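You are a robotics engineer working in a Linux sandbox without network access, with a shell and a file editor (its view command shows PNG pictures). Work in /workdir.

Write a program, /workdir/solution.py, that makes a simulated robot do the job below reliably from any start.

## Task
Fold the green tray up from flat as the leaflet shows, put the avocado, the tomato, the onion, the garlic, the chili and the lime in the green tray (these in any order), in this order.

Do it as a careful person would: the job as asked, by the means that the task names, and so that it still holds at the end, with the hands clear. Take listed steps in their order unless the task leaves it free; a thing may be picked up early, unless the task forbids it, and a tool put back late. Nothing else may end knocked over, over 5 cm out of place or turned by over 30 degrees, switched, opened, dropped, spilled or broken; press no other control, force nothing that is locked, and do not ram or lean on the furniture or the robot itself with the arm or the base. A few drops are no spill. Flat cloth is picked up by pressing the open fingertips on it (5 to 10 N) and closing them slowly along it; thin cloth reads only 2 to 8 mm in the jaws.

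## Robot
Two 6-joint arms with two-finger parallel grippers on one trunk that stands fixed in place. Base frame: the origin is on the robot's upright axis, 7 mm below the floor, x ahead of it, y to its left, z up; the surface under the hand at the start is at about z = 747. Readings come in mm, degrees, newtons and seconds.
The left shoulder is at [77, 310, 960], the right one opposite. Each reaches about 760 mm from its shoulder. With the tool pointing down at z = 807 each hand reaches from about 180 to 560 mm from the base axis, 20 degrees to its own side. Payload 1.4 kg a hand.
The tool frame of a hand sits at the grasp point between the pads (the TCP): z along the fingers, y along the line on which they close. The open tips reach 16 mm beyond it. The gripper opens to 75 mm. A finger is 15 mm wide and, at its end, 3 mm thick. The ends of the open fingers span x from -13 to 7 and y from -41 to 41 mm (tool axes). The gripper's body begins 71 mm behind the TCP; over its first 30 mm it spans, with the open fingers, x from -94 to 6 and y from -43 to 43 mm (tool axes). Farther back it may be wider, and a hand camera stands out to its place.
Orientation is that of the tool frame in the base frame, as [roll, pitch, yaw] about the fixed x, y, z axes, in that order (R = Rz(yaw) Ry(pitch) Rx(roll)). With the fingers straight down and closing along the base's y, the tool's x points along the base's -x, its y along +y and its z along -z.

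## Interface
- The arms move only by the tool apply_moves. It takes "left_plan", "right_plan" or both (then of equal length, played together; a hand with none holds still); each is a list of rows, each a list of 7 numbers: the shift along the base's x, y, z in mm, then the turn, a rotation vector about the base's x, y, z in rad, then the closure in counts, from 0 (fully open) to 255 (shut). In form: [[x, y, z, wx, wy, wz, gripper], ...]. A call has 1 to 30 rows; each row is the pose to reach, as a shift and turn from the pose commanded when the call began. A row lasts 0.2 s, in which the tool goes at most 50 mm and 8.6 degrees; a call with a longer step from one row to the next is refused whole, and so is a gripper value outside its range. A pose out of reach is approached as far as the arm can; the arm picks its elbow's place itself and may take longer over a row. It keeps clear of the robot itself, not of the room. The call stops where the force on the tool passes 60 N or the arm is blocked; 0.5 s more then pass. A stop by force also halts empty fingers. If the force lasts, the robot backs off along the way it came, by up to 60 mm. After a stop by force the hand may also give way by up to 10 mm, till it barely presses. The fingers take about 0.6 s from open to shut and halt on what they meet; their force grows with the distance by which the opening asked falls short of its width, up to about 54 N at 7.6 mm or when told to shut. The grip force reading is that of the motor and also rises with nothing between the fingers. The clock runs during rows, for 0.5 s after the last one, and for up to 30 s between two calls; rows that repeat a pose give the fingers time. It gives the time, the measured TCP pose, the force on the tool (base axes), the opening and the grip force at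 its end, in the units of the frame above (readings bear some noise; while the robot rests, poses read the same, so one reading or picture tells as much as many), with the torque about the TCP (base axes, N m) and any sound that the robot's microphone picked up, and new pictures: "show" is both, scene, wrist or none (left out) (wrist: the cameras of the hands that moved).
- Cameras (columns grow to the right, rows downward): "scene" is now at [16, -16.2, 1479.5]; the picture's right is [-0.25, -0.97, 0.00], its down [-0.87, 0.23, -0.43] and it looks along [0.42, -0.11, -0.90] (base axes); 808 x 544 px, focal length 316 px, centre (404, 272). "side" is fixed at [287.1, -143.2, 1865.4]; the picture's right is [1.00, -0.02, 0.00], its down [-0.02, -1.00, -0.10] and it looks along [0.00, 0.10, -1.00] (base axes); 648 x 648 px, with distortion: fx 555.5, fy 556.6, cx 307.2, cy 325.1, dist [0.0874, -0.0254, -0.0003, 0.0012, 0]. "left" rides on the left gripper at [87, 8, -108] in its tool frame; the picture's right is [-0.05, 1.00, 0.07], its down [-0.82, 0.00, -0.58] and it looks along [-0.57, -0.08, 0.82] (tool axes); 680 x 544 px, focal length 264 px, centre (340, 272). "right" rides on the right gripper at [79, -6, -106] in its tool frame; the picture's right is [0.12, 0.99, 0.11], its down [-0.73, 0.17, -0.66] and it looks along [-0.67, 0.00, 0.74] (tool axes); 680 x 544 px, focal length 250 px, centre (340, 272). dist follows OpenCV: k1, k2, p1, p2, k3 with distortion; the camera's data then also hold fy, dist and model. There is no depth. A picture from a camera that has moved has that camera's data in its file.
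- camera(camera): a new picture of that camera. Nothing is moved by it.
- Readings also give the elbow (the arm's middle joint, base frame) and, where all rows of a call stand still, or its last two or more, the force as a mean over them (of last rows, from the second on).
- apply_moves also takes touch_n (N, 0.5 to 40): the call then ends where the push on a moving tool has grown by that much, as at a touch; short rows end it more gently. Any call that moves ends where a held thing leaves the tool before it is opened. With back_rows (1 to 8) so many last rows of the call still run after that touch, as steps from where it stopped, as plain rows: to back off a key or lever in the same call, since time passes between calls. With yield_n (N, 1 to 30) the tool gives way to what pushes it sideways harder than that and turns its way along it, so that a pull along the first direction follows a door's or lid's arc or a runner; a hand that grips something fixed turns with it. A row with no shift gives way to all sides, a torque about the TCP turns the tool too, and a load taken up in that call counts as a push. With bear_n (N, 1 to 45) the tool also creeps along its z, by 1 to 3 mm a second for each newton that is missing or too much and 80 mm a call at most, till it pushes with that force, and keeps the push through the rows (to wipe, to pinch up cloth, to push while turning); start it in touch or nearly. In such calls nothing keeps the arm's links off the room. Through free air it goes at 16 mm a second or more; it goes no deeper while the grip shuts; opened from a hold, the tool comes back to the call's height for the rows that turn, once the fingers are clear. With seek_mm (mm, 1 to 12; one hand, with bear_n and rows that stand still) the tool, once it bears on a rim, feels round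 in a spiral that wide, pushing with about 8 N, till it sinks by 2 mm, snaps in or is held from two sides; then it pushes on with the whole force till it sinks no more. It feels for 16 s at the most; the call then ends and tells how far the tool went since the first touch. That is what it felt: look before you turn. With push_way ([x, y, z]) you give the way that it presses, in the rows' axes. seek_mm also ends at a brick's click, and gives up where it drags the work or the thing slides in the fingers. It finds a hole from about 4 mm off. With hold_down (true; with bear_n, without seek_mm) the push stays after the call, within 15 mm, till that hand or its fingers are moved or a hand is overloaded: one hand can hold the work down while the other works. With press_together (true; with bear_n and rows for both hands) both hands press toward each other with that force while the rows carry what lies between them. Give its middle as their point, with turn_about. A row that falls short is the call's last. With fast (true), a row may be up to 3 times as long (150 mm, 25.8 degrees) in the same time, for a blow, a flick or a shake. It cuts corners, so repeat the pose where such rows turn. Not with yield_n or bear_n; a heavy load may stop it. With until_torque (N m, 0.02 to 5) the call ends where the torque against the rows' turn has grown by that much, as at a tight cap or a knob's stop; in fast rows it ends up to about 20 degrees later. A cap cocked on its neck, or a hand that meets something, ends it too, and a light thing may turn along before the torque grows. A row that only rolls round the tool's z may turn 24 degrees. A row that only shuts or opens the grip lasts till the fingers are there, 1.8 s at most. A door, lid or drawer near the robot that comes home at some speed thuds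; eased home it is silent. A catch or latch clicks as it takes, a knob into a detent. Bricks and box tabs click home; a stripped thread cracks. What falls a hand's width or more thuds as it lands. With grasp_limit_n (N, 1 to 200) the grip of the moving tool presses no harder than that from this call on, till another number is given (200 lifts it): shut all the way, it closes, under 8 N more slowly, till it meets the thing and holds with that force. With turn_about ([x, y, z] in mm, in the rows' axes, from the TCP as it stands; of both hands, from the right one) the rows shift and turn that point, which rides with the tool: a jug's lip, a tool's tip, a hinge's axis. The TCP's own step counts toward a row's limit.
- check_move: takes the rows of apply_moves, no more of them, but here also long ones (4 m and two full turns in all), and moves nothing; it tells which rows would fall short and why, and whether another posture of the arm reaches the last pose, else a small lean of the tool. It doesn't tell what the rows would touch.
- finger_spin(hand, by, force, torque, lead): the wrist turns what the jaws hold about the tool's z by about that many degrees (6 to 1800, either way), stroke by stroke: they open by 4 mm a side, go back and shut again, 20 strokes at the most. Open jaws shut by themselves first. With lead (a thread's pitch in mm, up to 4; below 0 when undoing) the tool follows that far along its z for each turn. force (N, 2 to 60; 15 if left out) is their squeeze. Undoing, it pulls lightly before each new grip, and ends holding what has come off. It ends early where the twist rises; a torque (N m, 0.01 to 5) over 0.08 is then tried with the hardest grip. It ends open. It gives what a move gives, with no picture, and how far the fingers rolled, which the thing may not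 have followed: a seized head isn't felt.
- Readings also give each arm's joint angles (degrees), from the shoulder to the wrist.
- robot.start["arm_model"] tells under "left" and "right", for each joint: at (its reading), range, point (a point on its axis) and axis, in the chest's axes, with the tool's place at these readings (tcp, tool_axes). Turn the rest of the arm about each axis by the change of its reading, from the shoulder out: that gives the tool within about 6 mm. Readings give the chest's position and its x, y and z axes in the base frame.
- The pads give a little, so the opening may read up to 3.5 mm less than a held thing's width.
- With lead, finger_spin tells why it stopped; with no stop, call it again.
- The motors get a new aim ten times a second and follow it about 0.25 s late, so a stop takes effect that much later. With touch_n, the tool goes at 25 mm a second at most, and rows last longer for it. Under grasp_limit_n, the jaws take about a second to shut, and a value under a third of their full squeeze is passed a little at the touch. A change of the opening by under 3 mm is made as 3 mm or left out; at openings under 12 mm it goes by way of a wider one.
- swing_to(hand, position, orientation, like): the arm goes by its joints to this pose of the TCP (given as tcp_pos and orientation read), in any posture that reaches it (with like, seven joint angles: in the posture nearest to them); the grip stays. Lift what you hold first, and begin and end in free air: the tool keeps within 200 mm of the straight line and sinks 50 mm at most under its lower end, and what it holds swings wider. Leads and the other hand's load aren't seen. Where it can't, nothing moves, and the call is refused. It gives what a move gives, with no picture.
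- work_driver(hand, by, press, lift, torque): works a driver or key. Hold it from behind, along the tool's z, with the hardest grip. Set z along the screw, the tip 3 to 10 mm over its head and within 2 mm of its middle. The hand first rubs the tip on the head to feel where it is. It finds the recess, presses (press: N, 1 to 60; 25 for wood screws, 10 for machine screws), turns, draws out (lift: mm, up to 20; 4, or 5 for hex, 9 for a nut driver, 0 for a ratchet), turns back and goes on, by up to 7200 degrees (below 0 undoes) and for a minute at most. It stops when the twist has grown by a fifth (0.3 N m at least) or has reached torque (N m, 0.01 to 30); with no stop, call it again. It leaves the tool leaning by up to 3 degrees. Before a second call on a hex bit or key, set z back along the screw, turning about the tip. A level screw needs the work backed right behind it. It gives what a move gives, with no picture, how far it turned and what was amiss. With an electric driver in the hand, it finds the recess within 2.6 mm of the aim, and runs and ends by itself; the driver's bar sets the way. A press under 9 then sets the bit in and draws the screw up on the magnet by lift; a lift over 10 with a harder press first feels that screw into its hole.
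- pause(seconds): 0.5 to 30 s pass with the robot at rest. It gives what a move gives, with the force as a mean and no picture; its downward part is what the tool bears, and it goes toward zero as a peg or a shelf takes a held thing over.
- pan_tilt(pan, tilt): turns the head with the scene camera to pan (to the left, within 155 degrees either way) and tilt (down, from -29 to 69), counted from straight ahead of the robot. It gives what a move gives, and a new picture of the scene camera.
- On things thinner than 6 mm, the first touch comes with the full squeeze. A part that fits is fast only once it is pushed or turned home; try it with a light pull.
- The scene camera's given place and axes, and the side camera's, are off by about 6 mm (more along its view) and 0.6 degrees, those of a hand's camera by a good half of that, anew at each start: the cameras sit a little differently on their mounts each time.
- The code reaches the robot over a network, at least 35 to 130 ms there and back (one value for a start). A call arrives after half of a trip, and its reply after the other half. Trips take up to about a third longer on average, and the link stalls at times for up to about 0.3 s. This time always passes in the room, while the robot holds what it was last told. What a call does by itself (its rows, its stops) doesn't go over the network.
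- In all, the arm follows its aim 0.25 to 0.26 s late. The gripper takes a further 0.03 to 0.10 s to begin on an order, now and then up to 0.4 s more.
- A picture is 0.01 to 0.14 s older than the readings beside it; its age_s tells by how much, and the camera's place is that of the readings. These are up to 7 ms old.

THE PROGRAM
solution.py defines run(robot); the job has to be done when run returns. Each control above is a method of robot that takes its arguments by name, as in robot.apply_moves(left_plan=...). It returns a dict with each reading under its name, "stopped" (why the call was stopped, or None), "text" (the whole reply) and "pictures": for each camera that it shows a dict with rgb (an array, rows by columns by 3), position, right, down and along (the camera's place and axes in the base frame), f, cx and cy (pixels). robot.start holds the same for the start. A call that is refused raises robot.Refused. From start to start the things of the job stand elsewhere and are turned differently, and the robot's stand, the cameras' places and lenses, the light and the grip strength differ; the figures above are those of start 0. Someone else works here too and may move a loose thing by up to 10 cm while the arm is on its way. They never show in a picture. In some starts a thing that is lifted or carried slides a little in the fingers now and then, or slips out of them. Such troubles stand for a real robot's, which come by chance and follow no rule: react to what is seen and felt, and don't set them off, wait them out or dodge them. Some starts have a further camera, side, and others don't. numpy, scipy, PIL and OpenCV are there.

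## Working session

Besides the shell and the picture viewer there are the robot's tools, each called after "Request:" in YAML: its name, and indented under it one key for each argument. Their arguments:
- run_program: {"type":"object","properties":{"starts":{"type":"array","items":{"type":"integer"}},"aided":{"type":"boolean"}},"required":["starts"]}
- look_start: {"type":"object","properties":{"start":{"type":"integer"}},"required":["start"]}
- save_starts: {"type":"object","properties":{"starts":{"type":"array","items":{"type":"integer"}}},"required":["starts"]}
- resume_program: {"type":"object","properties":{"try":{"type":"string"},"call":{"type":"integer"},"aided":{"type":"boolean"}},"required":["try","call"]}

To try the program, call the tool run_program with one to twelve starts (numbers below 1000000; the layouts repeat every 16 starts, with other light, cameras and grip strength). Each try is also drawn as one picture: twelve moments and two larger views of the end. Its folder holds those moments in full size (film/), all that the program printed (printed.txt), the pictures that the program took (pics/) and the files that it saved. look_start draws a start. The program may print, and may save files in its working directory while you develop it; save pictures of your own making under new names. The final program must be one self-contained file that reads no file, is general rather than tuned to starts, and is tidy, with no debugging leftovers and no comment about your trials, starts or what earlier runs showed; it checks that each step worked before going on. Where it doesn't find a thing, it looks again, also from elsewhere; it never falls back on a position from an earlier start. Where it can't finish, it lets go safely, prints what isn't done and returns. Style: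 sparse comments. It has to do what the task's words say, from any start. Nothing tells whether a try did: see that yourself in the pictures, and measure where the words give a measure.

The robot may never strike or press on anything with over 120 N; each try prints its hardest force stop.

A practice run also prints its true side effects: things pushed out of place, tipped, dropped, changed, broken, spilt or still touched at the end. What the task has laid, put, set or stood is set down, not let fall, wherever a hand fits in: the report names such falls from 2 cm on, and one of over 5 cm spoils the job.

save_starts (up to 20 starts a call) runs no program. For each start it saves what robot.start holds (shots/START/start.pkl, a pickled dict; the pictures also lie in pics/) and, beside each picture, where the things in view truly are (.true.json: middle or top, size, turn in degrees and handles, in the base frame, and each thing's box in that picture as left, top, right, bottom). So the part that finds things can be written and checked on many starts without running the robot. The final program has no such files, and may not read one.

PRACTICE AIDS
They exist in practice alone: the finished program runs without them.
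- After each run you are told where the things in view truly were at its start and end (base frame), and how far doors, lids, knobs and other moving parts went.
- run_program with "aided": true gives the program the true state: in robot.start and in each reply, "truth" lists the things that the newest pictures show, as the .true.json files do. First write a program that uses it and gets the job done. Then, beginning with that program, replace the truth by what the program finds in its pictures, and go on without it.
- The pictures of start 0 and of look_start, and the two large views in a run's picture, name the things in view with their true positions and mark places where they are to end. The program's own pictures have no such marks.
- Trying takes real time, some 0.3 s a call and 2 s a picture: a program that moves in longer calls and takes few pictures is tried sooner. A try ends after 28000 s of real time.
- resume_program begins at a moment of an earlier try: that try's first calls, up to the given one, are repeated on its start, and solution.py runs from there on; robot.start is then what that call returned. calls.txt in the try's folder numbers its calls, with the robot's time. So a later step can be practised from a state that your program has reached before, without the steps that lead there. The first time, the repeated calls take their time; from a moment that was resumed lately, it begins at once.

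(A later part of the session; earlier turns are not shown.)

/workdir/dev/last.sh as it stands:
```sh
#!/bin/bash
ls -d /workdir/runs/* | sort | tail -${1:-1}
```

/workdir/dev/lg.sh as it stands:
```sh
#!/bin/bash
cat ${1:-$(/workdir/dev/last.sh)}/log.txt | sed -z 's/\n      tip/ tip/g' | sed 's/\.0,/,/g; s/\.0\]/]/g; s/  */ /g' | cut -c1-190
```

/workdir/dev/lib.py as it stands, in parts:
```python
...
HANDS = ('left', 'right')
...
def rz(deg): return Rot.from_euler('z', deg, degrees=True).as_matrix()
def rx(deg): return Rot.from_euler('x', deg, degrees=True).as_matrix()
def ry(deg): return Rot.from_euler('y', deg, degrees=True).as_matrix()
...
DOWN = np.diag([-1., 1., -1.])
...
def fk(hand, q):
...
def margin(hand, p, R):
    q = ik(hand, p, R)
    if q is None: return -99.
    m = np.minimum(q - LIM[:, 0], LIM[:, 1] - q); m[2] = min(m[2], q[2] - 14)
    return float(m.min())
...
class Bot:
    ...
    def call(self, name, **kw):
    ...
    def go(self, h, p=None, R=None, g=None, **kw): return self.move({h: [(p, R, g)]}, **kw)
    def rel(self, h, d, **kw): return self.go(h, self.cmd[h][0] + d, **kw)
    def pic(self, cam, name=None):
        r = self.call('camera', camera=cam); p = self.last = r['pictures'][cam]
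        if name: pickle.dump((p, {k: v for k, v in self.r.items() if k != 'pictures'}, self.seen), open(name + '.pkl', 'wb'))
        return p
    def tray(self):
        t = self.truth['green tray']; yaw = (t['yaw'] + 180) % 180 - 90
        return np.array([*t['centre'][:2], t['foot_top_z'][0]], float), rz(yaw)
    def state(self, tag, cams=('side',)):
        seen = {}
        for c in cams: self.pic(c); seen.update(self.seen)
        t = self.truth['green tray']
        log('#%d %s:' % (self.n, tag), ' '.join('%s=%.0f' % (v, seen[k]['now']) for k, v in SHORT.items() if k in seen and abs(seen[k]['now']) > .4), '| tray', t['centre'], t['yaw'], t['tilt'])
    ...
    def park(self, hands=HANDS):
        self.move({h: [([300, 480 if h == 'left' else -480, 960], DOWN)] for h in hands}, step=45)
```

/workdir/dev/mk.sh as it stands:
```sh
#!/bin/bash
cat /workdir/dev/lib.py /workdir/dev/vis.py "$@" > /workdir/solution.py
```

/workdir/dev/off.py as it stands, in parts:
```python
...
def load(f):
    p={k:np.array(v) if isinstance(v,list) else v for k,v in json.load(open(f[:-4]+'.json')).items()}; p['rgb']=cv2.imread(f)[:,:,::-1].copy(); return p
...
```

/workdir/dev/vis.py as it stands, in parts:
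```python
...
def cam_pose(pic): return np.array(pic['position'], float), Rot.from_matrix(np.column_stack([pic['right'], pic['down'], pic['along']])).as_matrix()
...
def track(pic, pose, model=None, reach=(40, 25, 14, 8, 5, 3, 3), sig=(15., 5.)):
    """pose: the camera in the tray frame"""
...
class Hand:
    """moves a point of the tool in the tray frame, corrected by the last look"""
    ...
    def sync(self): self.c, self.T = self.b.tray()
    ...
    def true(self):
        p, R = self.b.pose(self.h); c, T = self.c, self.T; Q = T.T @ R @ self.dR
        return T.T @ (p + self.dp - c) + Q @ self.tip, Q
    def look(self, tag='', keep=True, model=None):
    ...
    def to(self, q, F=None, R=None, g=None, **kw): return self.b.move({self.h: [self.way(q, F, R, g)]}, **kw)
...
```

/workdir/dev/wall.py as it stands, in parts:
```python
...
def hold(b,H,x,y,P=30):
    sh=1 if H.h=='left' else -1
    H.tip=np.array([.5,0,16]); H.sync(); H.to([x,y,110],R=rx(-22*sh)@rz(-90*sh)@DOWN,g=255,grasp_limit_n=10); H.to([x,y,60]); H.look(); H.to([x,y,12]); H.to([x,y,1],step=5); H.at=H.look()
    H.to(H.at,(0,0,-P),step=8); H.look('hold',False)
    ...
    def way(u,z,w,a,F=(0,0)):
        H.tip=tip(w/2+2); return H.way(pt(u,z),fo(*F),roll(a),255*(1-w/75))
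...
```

View /workdir/view/a.png

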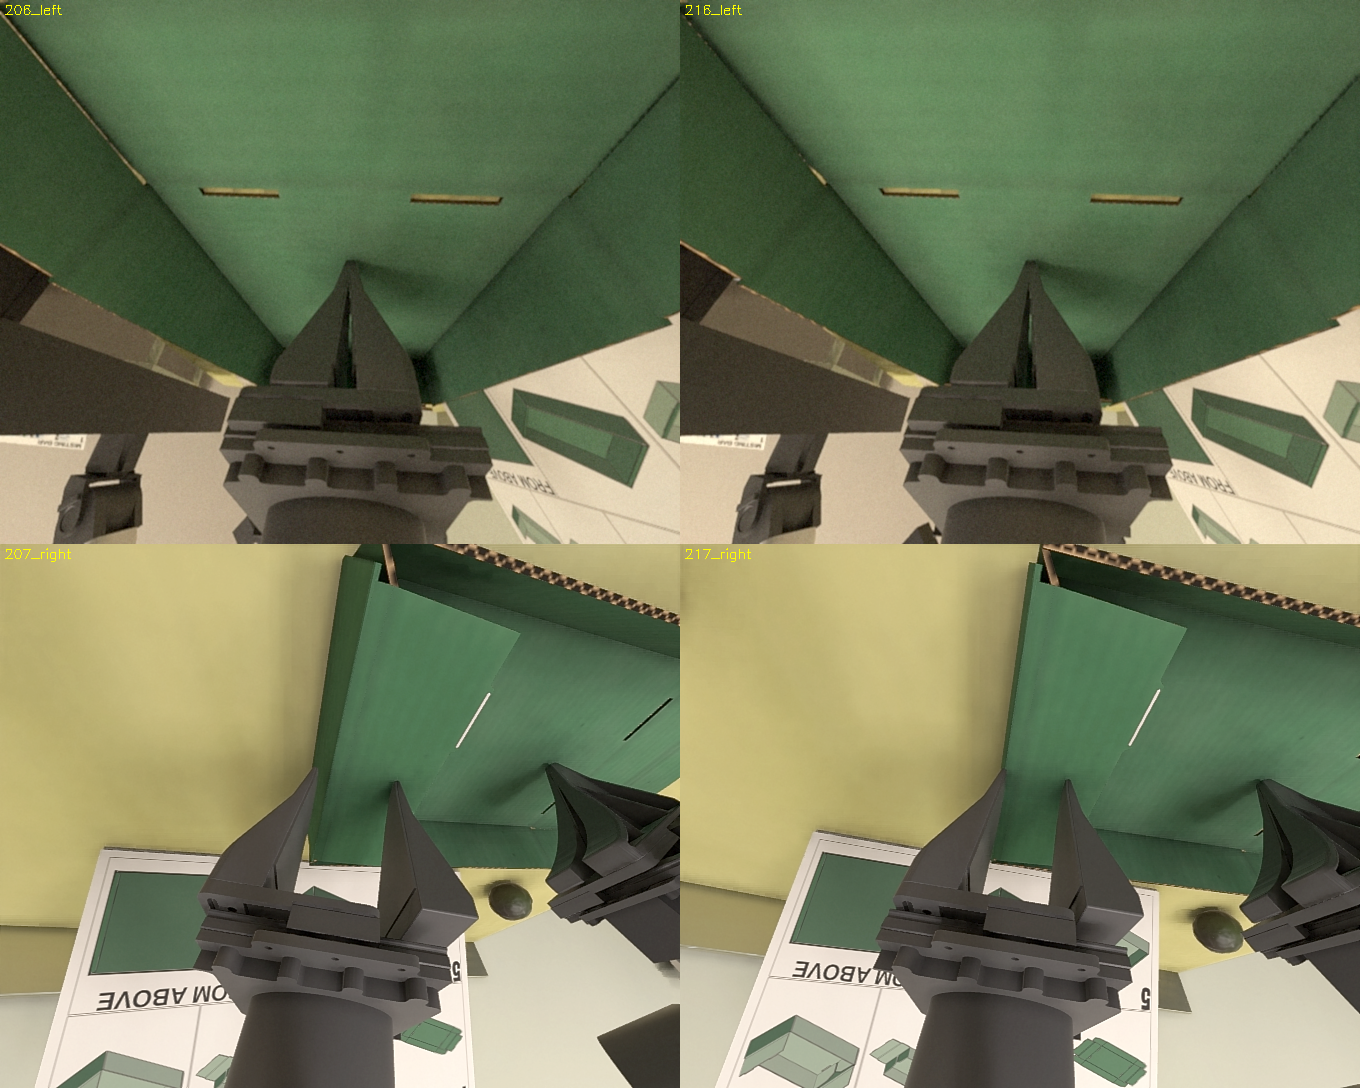

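```bash
cd /workdir; python3 -c "import mujoco; print(mujoco.__version__)"; sed -n 88,100p runs/031_start0/calls.txt | cut -c1-150; dev/lg.sh runs/031_start0 | tail -8; cat dev/e17.py | head -30; cat dev/dry.py
```

```text
3.10.0
88 142.6 s apply_moves
89 143.3 s apply_moves
90 144.8 s apply_moves
91 145.7 s apply_moves
92 145.8 s camera
93 145.9 s camera
94 147.1 s apply_moves
95 147.2 s camera
96 149.4 s apply_moves
97 150.4 s apply_moves
98 150.5 s camera
99 151.5 s apply_moves
100 152.7 s apply_moves
#11 hold w0: F=66 B=69 | tray [386, -10, 748] -84.0 0 tip [ 4.1 34.6 6. ] tilt [-15.3 -19.8] 67 F [ 1.2 0.8 35. ]
#15 at ear w1: F=66 B=69 Ri=0 | tray [386, -10, 748] -84.0 0 tip [ 124. -171.5 20.8] tilt [-9.3 -4.8] 32 F [-0.2 0. 0.9]
#17 pushed w1: F=66 B=78 rb=134 Ri=0 | tray [386, -10, 748] -84.0 0 tip [ 60.1 -109.9 40.9] tilt [-9.9 -5.3] 35 F [-1.5 -2.4 0.6]
#20 released: F=66 B=70 rb=69 Ri=0 | tray [386, -10, 748] -84.0 0
#24 at ear w0: F=37 B=70 rf=-2 Ri=0 | tray [386, -10, 748] -84.0 0 tip [-144.3 -172.2 23.7] tilt [3.9 2.5] 126 F [-3.8 3.2 7.2]
#26 pushed w0: F=99 B=70 rf=15 rb=69 Ro=-2 Rt=0 Ri=1 | tray [386, -10, 749] -84.0 0 tip [ -87.7 -135.7 50.4] tilt [10.4 -2.9] 78 F [-10.3 -8.5 2.7]
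#29 released: F=66 B=70 rf=2 rb=69 | tray [386, -10, 748] -84.0 0
#33 x: F=66 B=70 rf=2 rb=69 | tray [386, -10, 748] -84.0 0
def run(robot):
    b=Bot(robot); b.pic('side')
    H=Hand(b,'right'); y=-70; R0=rz(90)@DOWN
    W=lambda: b.r['right_grip_width']
    def lk(t):
        H.tip=np.array([0.5,W()/2+2,16]); H.look(t+' w %.1f %.0f'%(W(),b.r['right_gripper_force']),False)
    b.rel('right',[10,0,60])
    H.tip=np.array([0.5,39.5,16])
    H.to([78,y,40],R=R0,g=0); H.look(); H.to([78,y,12]); H.to([78,y,2],step=4); s=H.look('down')
    for a in (45,40,20,35,50):
        H.tip=np.array([0.5,30,16]); H.to(s,(0,0,-5),g=255,grasp_limit_n=30); lk('squeeze')
        H.to(s,(0,0,-25))
        H.to(s,(0,0,-30),R=ry(-a/2)@R0,step=8,turn=4);  H.tip=np.array([0.5,W()/2+2,16])
        H.to(s,(0,0,-30),R=ry(-a)@R0,step=8,turn=4); lk('roll %d'%a)
        H.to(s,(0,0,-10),R=ry(-a+25)@R0,step=8,turn=4)
        H.to(s+[0,0,3]); b.go('right',g=0); lk('free')
        H.tip=np.array([0.5,39.5,16]); H.to([78,y,8],R=R0); s=np.array([80,y,3.])
        if b.truth['back wall']['now']>55: break
    H.tip=np.array([0.5,0,16])
    def arc(t,r=8,d=0): return np.array([86.5+r*np.cos(np.radians(t)),y,1.5+r*np.sin(np.radians(t))-d])
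    def lk(t): H.look(t+' w %.1f %.0f'%(W(),b.r['right_gripper_force']),False)
    H.to(arc(90),g=255,grasp_limit_n=200,step=4)
    for t in (90,110,125,140):
        H.to(arc(t,8,2),R=ry(90-t)@R0,turn=4); lk(str(t))
        H.to(arc(max(t-35,85)),R=ry(90-max(t-35,85))@R0,turn=4); b.go('right',g=0); lk('free')
        b.go('right',g=255)
    b.go('right',g=0)
"""Dry run of solution.py against an ideal robot: catches typos and reach problems before a real try."""
import sys,pickle,json,glob,os,runpy,numpy as np
from scipy.spatial.transform import Rotation as Rot
st=int(sys.argv[1]); s=pickle.load(open(f'/workdir/shots/{st}/start.pkl','rb'))
d={}
for f in glob.glob(f'/workdir/shots/{st}/pics/*.true.json'):
    for t in json.load(open(f))['things']: d[t['name']]=t
for n in ['front wall','back wall']+[a+b for a in('left ','right ') for b in('front ear','back ear','outer wall','wall top','inner wall')]: d.setdefault('green tray '+n,{'name':'green tray '+n,'now':0.})
s['truth']=list(d.values())
class R:
    class Refused(Exception): pass
    start=s
    def __init__(s_): s_.r=dict(s,text='')
    def __getattr__(s_,n):
        def f(**k):
            r=s_.r=dict(s_.r)
            if n=='swing_to': r[k['hand']+'_tcp_pos']=k['position']; r[k['hand']+'_orientation']=k['orientation']
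            if n=='apply_moves':
                for h in('left','right'):
                    if h+'_plan' in k:
                        w=k[h+'_plan'][-1]; r[h+'_tcp_pos']=list(np.add(r[h+'_tcp_pos'],w[:3]))
                        r[h+'_orientation']=list((Rot.from_rotvec(w[3:6])*Rot.from_euler('xyz',r[h+'_orientation'],degrees=True)).as_euler('xyz',degrees=True))
            return r
        return f
os.makedirs('/tmp/dry',exist_ok=True); os.chdir('/tmp/dry'); open('log.txt','w').close()
runpy.run_path('/workdir/solution.py')['run'](R())
print('dry ok;',[l.strip() for l in open('log.txt') if '!!' in l])
```

```bash
cd /workdir/dev; cat > e22.py <<'E'
def crease(b,H,sx,y,ends=(150,165,178)):
    sh=1 if H.h=='left' else -1; R0=rz(-90*sh)@DOWN; H.tip=np.array([.5,0,16]); H.sync()
    def pt(t,h=42,o=5):
        t=np.radians(t); return np.array([sx*(86.5+h*np.cos(t)+o*np.sin(t)),y,1.5+h*np.sin(t)-1.5*np.cos(t)])
    H.to(pt(45)+[0,0,60],R=R0,g=255,grasp_limit_n=10); H.look(); H.to(pt(45)+[0,0,8]); H.look('at')
    for e in ends:
        H.run([H.way(pt(t)) for t in np.linspace(70,e,9)],step=10); H.to(pt(e),(0,0,-8)); H.look('pushed %d'%e,False)
        H.run([H.way(pt(t)) for t in np.linspace(e,60,9)],step=12); H.look('rel',False)
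    b.rel(H.h,[0,0,70])
def run(robot):
    b=Bot(robot); b.pic('side'); R=Hand(b,'right'); L=Hand(b,'left')
    hold(b,L,-5,70)
    crease(b,R,1,-95)
    b.call('pause',seconds=20); b.state('later',['right'])
E
./mk.sh wall.py e22.py; python3 dry.py 0
```

```text
dry ok; []
```

Request:
resume_program:
  try: "031_start0"
  call: 95
  aided: true

```text
start 0: the program ran to its end; ended at 201 s after 31 calls; force stops 0; side effects: kit tray is still touched; picture: runs/041_start0/film.png
truly, at the start (base frame, mm): green tray middle [370.0, -15.0, 748.0], turned -85.0 degrees; avocado middle [597.0, 242.0, 775.0], turned 74.0 degrees; green tray inside top [374.0, -14.0, 750.0], turned -85.0 degrees; tomato middle [350.0, -342.0, 767.0], turned -90.0 degrees; onion middle [455.0, -477.0, 772.0], turned -125.0 degrees; garlic middle [223.0, -307.0, 768.0], turned -151.0 degrees; chili middle [387.0, 342.0, 758.0], turned -102.0 degrees; lime middle [492.0, 311.0, 770.0], turned 25.0 degrees; green tray right front ear middle [272.0, -192.0, 748.0], turned to 0.0 degrees (shut 90.0, open 0.0); green tray right outer wall middle [383.0, -174.0, 748.0], turned to 0.0 degrees (shut 90.0, open 0.0); green tray right wall top middle [385.0, -204.0, 748.0], turned to 0.0 degrees (shut 90.0, open 0.0); green tray front wall middle [257.0, -24.0, 748.0], turned to 0.0 degrees (shut 90.0, open 0.0); green tray right inner wall middle [388.0, -233.0, 748.0], turned to 0.0 degrees (shut 90.0, open 0.0); green tray left inner wall middle [352.0, 204.0, 748.0], turned to 0.0 degrees (shut 90.0, open 0.0); green tray right back ear middle [495.0, -174.0, 748.0], turned to 0.0 degrees (shut 90.0, open 0.0); green tray left wall top middle [354.0, 175.0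, 748.0], turned to 0.0 degrees (shut 90.0, open 0.0)
truly, at the end (base frame, mm): green tray middle [386.0, -9.0, 748.0], turned -85.0 degrees; avocado middle [597.0, 242.0, 775.0], turned 74.0 degrees; green tray inside top [390.0, -9.0, 750.0], turned -85.0 degrees; tomato middle [350.0, -342.0, 767.0], turned -90.0 degrees; onion middle [455.0, -477.0, 772.0], turned -125.0 degrees; garlic middle [223.0, -307.0, 768.0], turned -151.0 degrees; chili middle [387.0, 342.0, 758.0], turned -102.0 degrees; lime middle [492.0, 311.0, 770.0], turned 25.0 degrees; green tray left outer wall middle [371.0, 150.0, 748.0], turned to 0.1 degrees (shut 90.0, open 0.0); green tray left wall top middle [368.0, 180.0, 749.0], turned to -0.0 degrees (shut 90.0, open 0.0); green tray back wall middle [477.0, 0.0, 775.0], turned to 80.6 degrees (shut 90.0, open 0.0); green tray right back ear middle [496.0, -168.0, 773.0], turned to -4.9 degrees (shut 90.0, open 0.0); green tray left back ear middle [464.0, 168.0, 773.0], turned to -4.9 degrees (shut 90.0, open 0.0); green tray front wall middle [290.0, -18.0, 773.0], turned to 66.4 degrees (shut 90.0, open 0.0); green tray left front ear middle [274.0, 150.0, 772.0], turned to -0.1 degrees (shut 90.0, open 0.0); green tray left inner wall middle [365.0, 209.0, 749.0], turned to -0.0 degrees (shut 90.0, open 0.0)
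truly, parts that move: green tray right front ear turns from 90 (shut) to 0 (open) degrees: 0 at the start, -0.1 to 0 on the way, -0.1 at the end; green tray right outer wall turns from 90 (shut) to 0 (open) degrees: 0 at the start, 0 to 0.2 on the way, 0.1 at the end; green tray right wall top turns from 90 (shut) to 0 (open) degrees: 0 at the start, 0 to 0 on the way, -0 at the end; green tray front wall turns from 90 (shut) to 0 (open) degrees: 0 at the start, 0 to 66.5 on the way, 66.4 at the end; green tray right inner wall turns from 90 (shut) to 0 (open) degrees: 0 at the start, 0 to 0 on the way, 0 at the end; green tray left inner wall turns from 90 (shut) to 0 (open) degrees: 0 at the start, 0 to 0 on the way, -0 at the end; green tray right back ear turns from 90 (shut) to 0 (open) degrees: 0 at the start, -16.6 to 0 on the way, -4.9 at the end; green tray left wall top turns from 90 (shut) to 0 (open) degrees: 0 at the start, 0 to 0 on the way, -0 at the end
```

```bash
cd /workdir; dev/lg.sh
```

```text
#9 hold w1: F=66 B=69 | tray [386, -9, 748] -85.0 0 tip [ 3.4 73.8 8.6] tilt [-22.6 -0. ] 32 F [ 0.2 -2.5 24.7]
#13 at w1: F=66 B=69 | tray [386, -9, 748] -85.0 0 tip [125.7 -95.2 41.3] tilt [-0.8 -1.8] 28 F [ 0.2 -0.6 1.5]
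#16 pushed 150 w0: F=66 B=127 | tray [386, -9, 748] -85.0 0 tip [ 69.5 -91. 21.6] tilt [-0.2 -5.9] 19 F [-0.3 -2.2 7.6]
#18 rel w1: F=66 B=71 | tray [386, -9, 748] -85.0 0 tip [116.1 -93.9 39.2] tilt [-0.3 -1.8] 27 F [-2.4 -1.1 1.3]
#21 pushed 165 w0: F=66 B=137 lb=-5 rb=-5 | tray [386, -9, 748] -85.0 0 tip [ 65. -91.1 17.7] tilt [-0. -6.2] 17 F [ 0.7 0.5 16.6]
#23 rel w1: F=66 B=76 lb=-1 rb=-1 | tray [386, -9, 748] -85.0 0 tip [115.7 -94.4 39.3] tilt [-0. -1.8] 27 F [ 3.4 0.5 -0.5]
#26 pushed 178 w0: F=66 B=143 lb=-17 rb=-17 | tray [386, -9, 748] -85.0 0 tip [ 56.3 -99.3 15.5] tilt [ 1.4 -2.9] 7 F [-0.3 -0.5 24.5]
#28 rel w1: F=66 B=81 lb=-5 rb=-5 | tray [386, -9, 748] -85.0 0 tip [115.9 -93.7 40.1] tilt [-0. -1.9] 27 F [-4.1 -1.7 -0.8]
#31 later: F=66 B=81 lb=-5 rb=-5 | tray [386, -9, 748] -85.0 0
```

```bash
cd /workdir/dev; cat > e23.py <<'E'
def run(robot):
    b=Bot(robot); b.park(); c,T=b.tray(); rng=np.random.default_rng(1); k=0
    b.call('pan_tilt',pan=0,tilt=62); b.pic('scene','scene')
    for h in HANDS:
        s=1 if h=='left' else -1; n=0; yaw=0
        while n<26:
            p=c+[rng.uniform(-110,70),s*rng.uniform(-60,230),rng.uniform(80,170)]
            yaw=(0,45,90,90,45,0,0)[n//4]
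            R=rx(s*rng.uniform(-25,15))@ry(rng.uniform(-20,20))@rz(-s*yaw)@DOWN
            if margin(h,p,R)<8 or p[0]<275 or p[0]>470 or s*p[1]<-90: continue
            b.go(h,p,R,g=(0,255,128)[n%3],step=45); b.pic(h,'cal_%s_%02d'%(h,n)); n+=1
        b.park([h])
E
./mk.sh e23.py; python3 dry.py 0; python3 - <<'E'
import pickle,json,glob
for st in range(16):
    d={}
    for f in glob.glob(f'/workdir/shots/{st}/pics/*.true.json'):
        for t in json.load(open(f))['things']: d[t['name']]=t
    t=d['green tray']; print(st,t['centre'],(t['yaw']+180)%180-90, 'side' if glob.glob(f'/workdir/shots/{st}/pics/*side*') else '', {k[:3]:[int(x) for x in d[k]['centre'][:2]] for k in ('avocado','lime','chili','tomato','onion','garlic') if k in d})
s=pickle.load(open('/workdir/shots/0/start.pkl','rb')); print(s['arm_model']['left'])
E
```

```text
dry ok; []
0 [370.0, -15.0, 748.0] 5.0 side {'avo': [597, 242], 'lim': [492, 311], 'chi': [387, 342], 'tom': [350, -342], 'oni': [455, -477], 'gar': [223, -307]}
1 [446.0, 11.0, 746.0] 26.0 side {'avo': [643, 235], 'lim': [500, 404], 'chi': [523, 235], 'tom': [520, -429], 'oni': [410, -456], 'gar': [759, -372]}
2 [333.0, 113.0, 732.0] 6.0 side {'avo': [451, 402], 'lim': [361, 417], 'chi': [333, 551], 'tom': [592, -202], 'oni': [442, -235], 'gar': [426, -323]}
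3 [382.0, -29.0, 746.0] 4.0 side {'avo': [399, 370], 'lim': [351, 259], 'chi': [569, 189], 'tom': [398, -356], 'oni': [302, -308], 'gar': [579, -528]}
4 [331.0, 140.0, 746.0] 37.0 side {'avo': [529, 498], 'lim': [399, 489], 'chi': [297, 494], 'tom': [549, -182], 'oni': [644, -305], 'gar': [343, -215]}
5 [444.0, 46.0, 738.0] -15.0 side {'avo': [274, 443], 'lim': [560, 506], 'chi': [344, 343], 'tom': [691, -188], 'oni': [778, -310], 'gar': [543, -276]}
6 [393.0, -8.0, 735.0] 22.0 side {'avo': [553, 333], 'lim': [367, 326], 'chi': [215, 333], 'tom': [610, -233], 'oni': [467, -336], 'gar': [562, -420]}
7 [497.0, -57.0, 742.0] -3.0 side {'avo': [633, 425], 'lim': [572, 285], 'chi': [453, 284], 'tom': [533, -403], 'oni': [358, -442], 'gar': [367, -357]}
8 [345.0, 58.0, 749.0] 12.0 side {'avo': [688, 188], 'lim': [413, 361], 'chi': [561, 274], 'tom': [532, -367], 'oni': [513, -198], 'gar': [257, -401]}
9 [453.0, -19.0, 737.0] -23.0 side {'avo': [601, 372], 'lim': [529, 518], 'chi': [432, 322], 'tom': [575, -273], 'oni': [377, -303], 'gar': [545, -384]}
10 [402.0, 30.0, 750.0] -4.0 side {'avo': [606, 376], 'lim': [604, 471], 'chi': [340, 423], 'tom': [584, -265], 'oni': [479, -236], 'gar': [785, -288]}
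11 [491.0, -193.0, 741.0] -22.0 side {'avo': [617, 340], 'lim': [513, 175], 'chi': [595, 117], 'tom': [658, -465], 'oni': [430, -574], 'gar': [320, -458]}
12 [407.0, -23.0, 739.0] -27.0 side {'avo': [616, 276], 'lim': [447, 395], 'chi': [698, 406], 'tom': [511, -301], 'oni': [229, -385], 'gar': [401, -374]}
13 [356.0, -64.0, 733.0] 15.0 side {'avo': [565, 387], 'lim': [435, 381], 'chi': [292, 532], 'tom': [612, -229], 'oni': [676, -391], 'gar': [535, -364]}
14 [386.0, 158.0, 740.0] 13.0 side {'avo': [454, 430], 'lim': [375, 521], 'chi': [280, 477], 'tom': [542, -159], 'oni': [663, -125], 'gar': [289, -248]}
15 [415.0, 62.0, 745.0] 1.0 side {'avo': [569, 375], 'lim': [435, 533], 'chi': [428, 408], 'tom': [578, -247], 'oni': [697, -250], 'gar': [438, -262]}
{'at': [-29.33, 4.6, 0.0, 104.53, 70.75, 90.43, -29.26], 'range': [[-148.0, 173.0], [-88.0, 118.0], [0.0, 0.0], [2.0, 175.0], [-88.0, 88.0], [2.0, 178.0], [-118.0, 118.0]], 'point': [[60.0, 300.0, -40.9], [77.4, 309.8, 0.0], [77.4, 309.8, 0.0], [95.9, 320.2, 263.1], [314.9, 443.2, 239.5], [349.4, 462.6, 165.6], [314.9, 443.5, 130.2]], 'axis': [[0.0, 0.0, -1.0], [-0.4898, 0.8718, 0.0], [0.0, 0.0, 0.0], [-0.4898, 0.8718, 0.0], [-0.4898, 0.8718, 0.0], [0.8718, 0.4898, 0.0021], [0.0018, -0.0075, 1.0]], 'slides': [False, False, False, False, False, False, False], 'tcp': [270.7, 444.5, -0.7], 'tool_axes': [[-1.0, -0.0012, 0.0018], [-0.0012, 1.0, 0.0075], [-0.0018, 0.0075, -1.0]]}
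```

Request:
run_program:
  starts: [0,3,10]
  aided: true

```text
start 0: the program ran to its end; ended at 92 s after 109 calls; force stops 0; side effects: none; picture: runs/042_start0/film.png
truly, at the start (base frame, mm): green tray middle [370.0, -15.0, 748.0], turned -85.0 degrees; avocado middle [597.0, 242.0, 775.0], turned 74.0 degrees; green tray inside top [374.0, -14.0, 750.0], turned -85.0 degrees; tomato middle [350.0, -342.0, 767.0], turned -90.0 degrees; onion middle [455.0, -477.0, 772.0], turned -125.0 degrees; garlic middle [223.0, -307.0, 768.0], turned -151.0 degrees; chili middle [387.0, 342.0, 758.0], turned -102.0 degrees; lime middle [492.0, 311.0, 770.0], turned 25.0 degrees; green tray right front ear middle [272.0, -192.0, 748.0], turned to 0.0 degrees (shut 90.0, open 0.0); green tray right outer wall middle [383.0, -174.0, 748.0], turned to 0.0 degrees (shut 90.0, open 0.0); green tray right wall top middle [385.0, -204.0, 748.0], turned to 0.0 degrees (shut 90.0, open 0.0); green tray front wall middle [257.0, -24.0, 748.0], turned to 0.0 degrees (shut 90.0, open 0.0); green tray right inner wall middle [388.0, -233.0, 748.0], turned to 0.0 degrees (shut 90.0, open 0.0); green tray left inner wall middle [352.0, 204.0, 748.0], turned to 0.0 degrees (shut 90.0, open 0.0); green tray right back ear middle [495.0, -174.0, 748.0], turned to 0.0 degrees (shut 90.0, open 0.0); green tray left wall top middle [354.0, 175.0, 748.0], turned to 0.0 degrees (shut 90.0, open 0.0)
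truly, at the end (base frame, mm): green tray middle [370.0, -15.0, 748.0], turned -85.0 degrees; avocado middle [597.0, 242.0, 775.0], turned 74.0 degrees; green tray inside top [374.0, -14.0, 750.0], turned -85.0 degrees; tomato middle [350.0, -342.0, 767.0], turned -90.0 degrees; onion middle [455.0, -477.0, 772.0], turned -125.0 degrees; garlic middle [223.0, -307.0, 768.0], turned -151.0 degrees; chili middle [387.0, 342.0, 758.0], turned -102.0 degrees; lime middle [492.0, 311.0, 770.0], turned 25.0 degrees; green tray right inner wall middle [388.0, -233.0, 748.0], turned to 0.0 degrees (shut 90.0, open 0.0); green tray left inner wall middle [352.0, 204.0, 748.0], turned to 0.0 degrees (shut 90.0, open 0.0); green tray right front ear middle [272.0, -192.0, 748.0], turned to 0.0 degrees (shut 90.0, open 0.0); green tray right wall top middle [385.0, -204.0, 748.0], turned to 0.0 degrees (shut 90.0, open 0.0); green tray left wall top middle [354.0, 175.0, 748.0], turned to 0.0 degrees (shut 90.0, open 0.0); green tray right outer wall middle [383.0, -174.0, 748.0], turned to 0.0 degrees (shut 90.0, open 0.0); green tray left outer wall middle [357.0, 145.0, 748.0], turned to 0.0 degrees (shut 90.0, open 0.0); green tray left front ear middle [244.0, 145.0, 748.0], turned to 0.0 degrees (shut 90.0, open 0.0)
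truly, parts that move: green tray right front ear turns from 90 (shut) to 0 (open) degrees: 0 at the start, 0 to 0 on the way, 0 at the end; green tray right outer wall turns from 90 (shut) to 0 (open) degrees: 0 at the start, 0 to 0 on the way, 0 at the end; green tray right wall top turns from 90 (shut) to 0 (open) degrees: 0 at the start, 0 to 0 on the way, 0 at the end; green tray front wall turns from 90 (shut) to 0 (open) degrees: 0 at the start, 0 to 0 on the way, 0 at the end; green tray right inner wall turns from 90 (shut) to 0 (open) degrees: 0 at the start, 0 to 0 on the way, 0 at the end; green tray left inner wall turns from 90 (shut) to 0 (open) degrees: 0 at the start, 0 to 0 on the way, 0 at the end; green tray right back ear turns from 90 (shut) to 0 (open) degrees: 0 at the start, 0 to 0 on the way, 0 at the end; green tray left wall top turns from 90 (shut) to 0 (open) degrees: 0 at the start, 0 to 0 on the way, 0 at the end

start 3: the program ran to its end; ended at 101 s after 109 calls; force stops 0; side effects: none; picture: runs/042_start3/film.png
truly, at the start (base frame, mm): green tray middle [382.0, -29.0, 746.0], turned 94.0 degrees; avocado middle [399.0, 370.0, 772.0], turned 105.0 degrees; green tray inside top [378.0, -29.0, 748.0], turned 94.0 degrees; tomato middle [398.0, -356.0, 766.0], turned -92.0 degrees; onion middle [302.0, -308.0, 774.0], turned 109.0 degrees; garlic middle [579.0, -528.0, 766.0], turned 151.0 degrees; chili middle [569.0, 189.0, 754.0], turned -22.0 degrees; lime middle [351.0, 259.0, 766.0], turned 17.0 degrees; green tray right outer wall middle [370.0, 131.0, 746.0], turned to 0.0 degrees (shut 90.0, open 0.0); green tray right back ear middle [258.0, 132.0, 746.0], turned to 0.0 degrees (shut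 90.0, open 0.0); green tray right wall top middle [368.0, 161.0, 746.0], turned to 0.0 degrees (shut 90.0, open 0.0); green tray right inner wall middle [365.0, 190.0, 746.0], turned to 0.0 degrees (shut 90.0, open 0.0); green tray back wall middle [269.0, -37.0, 746.0], turned to 0.0 degrees (shut 90.0, open 0.0); green tray left back ear middle [283.0, -206.0, 746.0], turned to 0.0 degrees (shut 90.0, open 0.0); green tray left wall top middle [396.0, -218.0, 746.0], turned to 0.0 degrees (shut 90.0, open 0.0); green tray left inner wall middle [398.0, -247.0, 746.0], turned to 0.0 degrees (shut 90.0, open 0.0)
truly, at the end (base frame, mm): green tray middle [382.0, -29.0, 746.0], turned 94.0 degrees; avocado middle [399.0, 370.0, 772.0], turned 105.0 degrees; green tray inside top [378.0, -29.0, 748.0], turned 94.0 degrees; tomato middle [398.0, -356.0, 766.0], turned -92.0 degrees; onion middle [302.0, -308.0, 774.0], turned 109.0 degrees; garlic middle [579.0, -528.0, 766.0], turned 151.0 degrees; chili middle [569.0, 189.0, 754.0], turned -22.0 degrees; lime middle [351.0, 259.0, 766.0], turned 17.0 degrees; green tray left inner wall middle [398.0, -247.0, 746.0], turned to 0.0 degrees (shut 90.0, open 0.0); green tray left back ear middle [283.0, -206.0, 746.0], turned to 0.0 degrees (shut 90.0, open 0.0); green tray left wall top middle [396.0, -218.0, 746.0], turned to 0.0 degrees (shut 90.0, open 0.0); green tray left outer wall middle [394.0, -188.0, 746.0], turned to 0.0 degrees (shut 90.0, open 0.0); green tray right inner wall middle [365.0, 190.0, 746.0], turned to 0.0 degrees (shut 90.0, open 0.0); green tray right wall top middle [368.0, 161.0, 746.0], turned to 0.0 degrees (shut 90.0, open 0.0); green tray left front ear middle [506.0, -189.0, 746.0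], turned to 0.0 degrees (shut 90.0, open 0.0); green tray right back ear middle [258.0, 132.0, 746.0], turned to 0.0 degrees (shut 90.0, open 0.0)
truly, parts that move: green tray right outer wall turns from 90 (shut) to 0 (open) degrees: 0 at the start, 0 to 0 on the way, 0 at the end; green tray right back ear turns from 90 (shut) to 0 (open) degrees: 0 at the start, 0 to 0 on the way, 0 at the end; green tray right wall top turns from 90 (shut) to 0 (open) degrees: 0 at the start, 0 to 0 on the way, 0 at the end; green tray right inner wall turns from 90 (shut) to 0 (open) degrees: 0 at the start, 0 to 0 on the way, 0 at the end; green tray back wall turns from 90 (shut) to 0 (open) degrees: 0 at the start, 0 to 0 on the way, 0 at the end; green tray left back ear turns from 90 (shut) to 0 (open) degrees: 0 at the start, 0 to 0 on the way, 0 at the end; green tray left wall top turns from 90 (shut) to 0 (open) degrees: 0 at the start, 0 to 0 on the way, 0 at the end; green tray left inner wall turns from 90 (shut) to 0 (open) degrees: 0 at the start, 0 to 0 on the way, 0 at the end

start 10: the program ran to its end; ended at 95 s after 109 calls; force stops 0; side effects: none; picture: runs/042_start10/film.png
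truly, at the start (base frame, mm): green tray middle [402.0, 30.0, 750.0], turned 86.0 degrees; avocado middle [606.0, 376.0, 776.0], turned -167.0 degrees; green tray inside top [398.0, 30.0, 751.0], turned 86.0 degrees; tomato middle [584.0, -265.0, 771.0], turned -143.0 degrees; onion middle [479.0, -236.0, 776.0], turned -64.0 degrees; garlic middle [785.0, -288.0, 770.0], turned -114.0 degrees; chili middle [340.0, 423.0, 759.0], turned 67.0 degrees; lime middle [604.0, 471.0, 769.0], turned 18.0 degrees; green tray left inner wall middle [387.0, -189.0, 750.0], turned to 0.0 degrees (shut 90.0, open 0.0); green tray left wall top middle [389.0, -160.0, 750.0], turned to 0.0 degrees (shut 90.0, open 0.0); green tray left back ear middle [279.0, -132.0, 750.0], turned to 0.0 degrees (shut 90.0, open 0.0); green tray left outer wall middle [391.0, -130.0, 750.0], turned to 0.0 degrees (shut 90.0, open 0.0); green tray right back ear middle [302.0, 206.0, 750.0], turned to 0.0 degrees (shut 90.0, open 0.0); green tray right inner wall middle [417.0, 248.0, 750.0], turned to 0.0 degrees (shut 90.0, open 0.0); green tray right wall top middle [415.0, 219.0, 750.0], turned to 0.0 degrees (shut 90.0, open 0.0); green tray left front ear middle [502.0, -147.0, 750.0], turned to 0.0 degrees (shut 90.0, open 0.0)
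truly, at the end (base frame, mm): green tray middle [402.0, 30.0, 750.0], turned 86.0 degrees; avocado middle [606.0, 376.0, 776.0], turned -167.0 degrees; green tray inside top [398.0, 30.0, 751.0], turned 86.0 degrees; tomato middle [584.0, -265.0, 771.0], turned -143.0 degrees; onion middle [479.0, -236.0, 776.0], turned -64.0 degrees; garlic middle [785.0, -288.0, 770.0], turned -114.0 degrees; chili middle [340.0, 423.0, 759.0], turned 67.0 degrees; lime middle [604.0, 471.0, 769.0], turned 18.0 degrees; green tray right inner wall middle [417.0, 248.0, 750.0], turned to 0.0 degrees (shut 90.0, open 0.0); green tray right back ear middle [302.0, 206.0, 750.0], turned to 0.0 degrees (shut 90.0, open 0.0); green tray right wall top middle [415.0, 219.0, 750.0], turned to 0.0 degrees (shut 90.0, open 0.0); green tray left inner wall middle [387.0, -189.0, 750.0], turned to 0.0 degrees (shut 90.0, open 0.0); green tray right outer wall middle [413.0, 189.0, 750.0], turned to 0.0 degrees (shut 90.0, open 0.0); green tray left wall top middle [389.0, -160.0, 750.0], turned to 0.0 degrees (shut 90.0, open 0.0); green tray left back ear middle [279.0, -132.0, 750.0], turned to 0.0 degrees (shut 90.0, open 0.0); green tray left outer wall middle [391.0, -130.0, 750.0], turned to 0.0 degrees (shut 90.0, open 0.0)
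truly, parts that move: green tray left inner wall turns from 90 (shut) to 0 (open) degrees: 0 at the start, 0 to 0 on the way, 0 at the end; green tray left wall top turns from 90 (shut) to 0 (open) degrees: 0 at the start, 0 to 0 on the way, 0 at the end; green tray left back ear turns from 90 (shut) to 0 (open) degrees: 0 at the start, 0 to 0 on the way, 0 at the end; green tray left outer wall turns from 90 (shut) to 0 (open) degrees: 0 at the start, 0 to 0 on the way, 0 at the end; green tray right back ear turns from 90 (shut) to 0 (open) degrees: 0 at the start, 0 to 0 on the way, 0 at the end; green tray right inner wall turns from 90 (shut) to 0 (open) degrees: 0 at the start, 0 to 0 on the way, 0 at the end; green tray right wall top turns from 90 (shut) to 0 (open) degrees: 0 at the start, 0 to 0 on the way, 0 at the end; green tray left front ear turns from 90 (shut) to 0 (open) degrees: 0 at the start, 0 to 0 on the way, 0 at the end
```

```bash
cd /workdir/dev; cat > calfit.py <<'E'
import sys,glob,os
exec(open('/workdir/dev/lib.py').read()); exec(open('/workdir/dev/vis.py').read())
from scipy.optimize import least_squares
def data(run,h):
    fn=f'/tmp/cal_{run}_{h}.pk'
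    if os.path.exists(fn): return pickle.load(open(fn,'rb'))
    out=[]
    for f in sorted(glob.glob(f'/workdir/runs/{run}/cal_{h}_*.pkl')):
        pic,r,seen=pickle.load(open(f,'rb')); t=pickle.load(open(f'/workdir/runs/{run}/scene.pkl','rb'))[2]['green tray']
        c=np.array([*t['centre'][:2],t['foot_top_z'][0]],float); T=rz((t['yaw']+180)%180-90)
        cc,Rc=cam_pose(pic); k=track(pic,(T.T@(cc-c),T.T@Rc))
        if k is None or k['good']<100: continue
        p,R=np.array(r[h+'_tcp_pos']),Rot.from_euler('xyz',r[h+'_orientation'],degrees=True).as_matrix()
        out.append(dict(q=np.delete(r[h+'_joint angles'],2),p=p,R=R,m=R.T@(cc-p),M=R.T@Rc,c=c+T@k['pose'][0],C=T@k['pose'][1],good=k['good'],H=k['H'],T=T,tc=c,chest=r['chest position'],ax=r['chest axes']))
    pickle.dump(out,open(fn,'wb')); return out
def gravity(h,q):
    p,R,P,A=fk(h,q)
    pts=[((P[1]+P[2])/2,1.3,2),((P[2]+P[3])/2,1.,3),(P[3],.45,3),(P[4],.4,4),(P[4]+44.5*R[:,0]+60*R[:,2],.8,6)]
    return np.array([sum(m*A[j]@np.cross(c-P[j],[0,0,-9.81e-3]) for c,m,n in pts if j<n) for j in range(6)])
if __name__=='__main__':
  np.set_printoptions(precision=2)
  for run in sys.argv[1:]:
    D={h:data(run,h) for h in HANDS}
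    for mode in (0,1,2,3):
        def res(x,raw=False):
            E=[];tr=x[:4]
            for i,h in enumerate(HANDS):
                a=x[4+30*i:34+30*i]
                for d in D[h]:
                    g=gravity(h,d['q']); dq=a[:6]+(mode>0)*a[6:12]*g+(mode>1)*a[18:24]*np.tanh(g/.03)+(mode>2)*a[24:30]*(d['q']-[30,20,100,60,90,0])/57
                    p0,R0=fk(h,d['q'])[:2]; p,R=fk(h,d['q']+dq)[:2]; p=d['p']+p-p0; R=R@R0.T@d['R']
                    c=p+R@(d['m']+a[12:15]); C=R@Rot.from_rotvec(np.radians(a[15:18])).as_matrix()@d['M']
                    Z=rz(tr[3]); co=d['tc']+tr[:3]+Z@(d['c']-d['tc']); Co=Z@d['C']
                    tip=np.array([0,0,16.])-d['m']
                    E.append([*(co+Co@d['M'].T@tip-c-C@d['M'].T@tip),*np.degrees(Rot.from_matrix(Co@C.T).as_rotvec())*3])
            if raw: return np.array(E)
            return np.r_[np.ravel(E),x[:4]/[.5,.5,.5,.4]*.5,x[4:]/np.tile(np.r_[[3]*6,[2]*6,[3]*3,[.4]*3,[1]*6,[1]*6],2)*.5]
        r=least_squares(res,np.zeros(64),loss='soft_l1',max_nfev=8); E=res(r.x,True)
        print(run,'mode',mode,'n',len(E),'rms',np.sqrt((E**2).mean(0))/[1,1,1,3,3,3],'med',np.median(abs(E),0)/[1,1,1,3,3,3])
        if mode in(1,3):
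            for i in (0,1): print('    ',*[r.x[4+30*i+6*k:10+30*i+6*k] for k in range(3 if mode==1 else 5)])
E
time python3 calfit.py 042_start0 042_start3 042_start10
```

```text
042_start0 mode 0 n 52 rms [2.07 2.33 1.82 0.36 0.43 0.56] med [1.24 1.62 1.24 0.24 0.34 0.39]
042_start0 mode 1 n 52 rms [1.32 1.43 1.23 0.21 0.28 0.2 ] med [0.97 0.92 0.79 0.15 0.2  0.13]
     [-2.89  0.83 -1.65  3.85 -2.39  1.69] [ 0.   -0.01  0.11  1.28  0.57 -0.32] [ 2.19 -1.18 -1.21 -0.04  0.17  0.65]
     [ 1.55 -2.84  1.5  -3.59  0.18 -3.34] [0.   0.13 0.12 0.61 0.48 0.76] [ 4.13 -0.95 -0.94 -0.17  0.04 -0.7 ]
042_start0 mode 2 n 52 rms [1.33 1.56 1.32 0.23 0.31 0.21] med [0.87 1.14 0.9  0.13 0.24 0.17]
042_start0 mode 3 n 52 rms [1.7  1.28 1.25 0.25 0.35 0.26] med [1.05 0.89 0.78 0.2  0.23 0.15]
     [-2.49  0.12 -0.86  3.85 -2.69  1.92] [-0.    0.1   0.06  0.6   0.21 -0.12] [ 0.5  -1.23 -1.1  -0.27 -0.05  0.79] [ 0.    0.12 -0.82  0.08 -0.2   0.02] [-0.92 -0.71  0.05 -0.05 -0.37  0.11]
     [ 0.98 -0.94  0.77 -3.44 -0.01 -3.36] [-0.   -0.06  0.27  0.58 -0.56  0.08] [ 2.16 -1.06  0.38  0.   -0.32 -0.96] [-0.   -0.9   0.74 -0.04 -0.17  0.13] [ 0.26  1.36 -0.32 -0.28 -1.08 -0.08]
042_start3 mode 0 n 52 rms [1.86 2.43 1.42 0.37 0.41 0.23] med [1.21 1.56 0.96 0.32 0.29 0.15]
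042_start3 mode 1 n 52 rms [2.32 3.94 3.32 1.33 2.82 1.59] med [1.05 3.21 1.95 1.25 2.1  0.92]
     [ 0.9   0.06 -0.08 -0.27  0.23 -0.43] [ 0.    0.08 -0.38  0.12  0.01  0.01] [-0.03 -0.01  0.04 -0.32 -0.08  0.45]
     [-0.29  0.07  0.04  0.14  0.62 -0.04] [-0.    0.03  0.16 -0.05 -0.08 -0.01] [ 0.03 -0.01  0.    0.33  0.28 -0.03]
042_start3 mode 2 n 52 rms [2.44 3.63 3.25 1.33 2.81 1.61] med [1.25 2.8  1.86 1.28 1.98 0.96]
042_start3 mode 3 n 52 rms [2.43 3.51 3.19 1.33 2.82 1.62] med [1.29 2.65 1.81 1.28 2.01 0.88]
     [ 0.88  0.05 -0.07 -0.24  0.22 -0.41] [ 0.    0.08 -0.36  0.09  0.01  0.01] [-0.02 -0.01  0.04 -0.31 -0.06  0.44] [ 0.    0.05 -0.07  0.2   0.06  0.07] [ 0.16 -0.05  0.11 -0.04 -0.    0.03]
     [-0.27  0.06  0.03  0.13  0.58 -0.02] [ 0.    0.03  0.15 -0.04 -0.06 -0.01] [ 0.02  0.   -0.    0.29  0.24 -0.03] [-0.    0.06  0.03 -0.09 -0.29 -0.06] [-0.14 -0.06  0.08  0.    0.01  0.05]
042_start10 mode 0 n 52 rms [2.18 1.84 1.6  0.6  0.77 0.25] med [1.2  1.32 1.16 0.27 0.54 0.1 ]
042_start10 mode 1 n 52 rms [2.14 1.88 1.77 0.57 0.67 0.25] med [1.21 1.31 1.22 0.32 0.49 0.11]
     [ 0.52 -1.12  0.15 -3.51 -0.07  0.9 ] [-0.   -0.02  0.51  0.21 -0.45  0.16] [ 1.1  -0.    0.57 -0.24 -1.11 -0.6 ]
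     [-1.04  0.57 -0.31  1.98  0.23 -0.02] [-0.    0.01 -0.06  0.68  0.57 -0.05] [-0.71 -0.34 -0.37  0.14  0.03  0.77]
042_start10 mode 2 n 52 rms [2.12 1.98 2.23 0.7  1.78 0.2 ] med [1.   1.48 1.31 0.59 1.44 0.15]
042_start10 mode 3 n 52 rms [1.96 1.81 2.13 0.65 1.65 0.21] med [0.89 1.38 1.32 0.52 1.34 0.13]
     [ 0.19 -0.12  0.09 -1.59 -0.61  0.7 ] [-0.   -0.03  0.18  0.2  -0.01  0.02] [ 0.29 -0.02  0.3  -0.1  -0.88 -0.57] [-0.   -0.12  0.09  0.16 -0.19  0.24] [ 0.4   0.14 -0.27  0.18 -0.08 -0.06]
     [-0.95  0.11 -0.11  1.25  0.24  0.18] [ 0.    0.02 -0.01  0.09  0.11 -0.02] [-0.25 -0.18 -0.24  0.09  0.5   0.6 ] [ 0.    0.11 -0.11  0.13  0.45 -0.14] [-0.27 -0.15  0.01 -0.32  0.03 -0.06]
real	6m58.581s
user	6m59.900s
sys	0m0.996s
```

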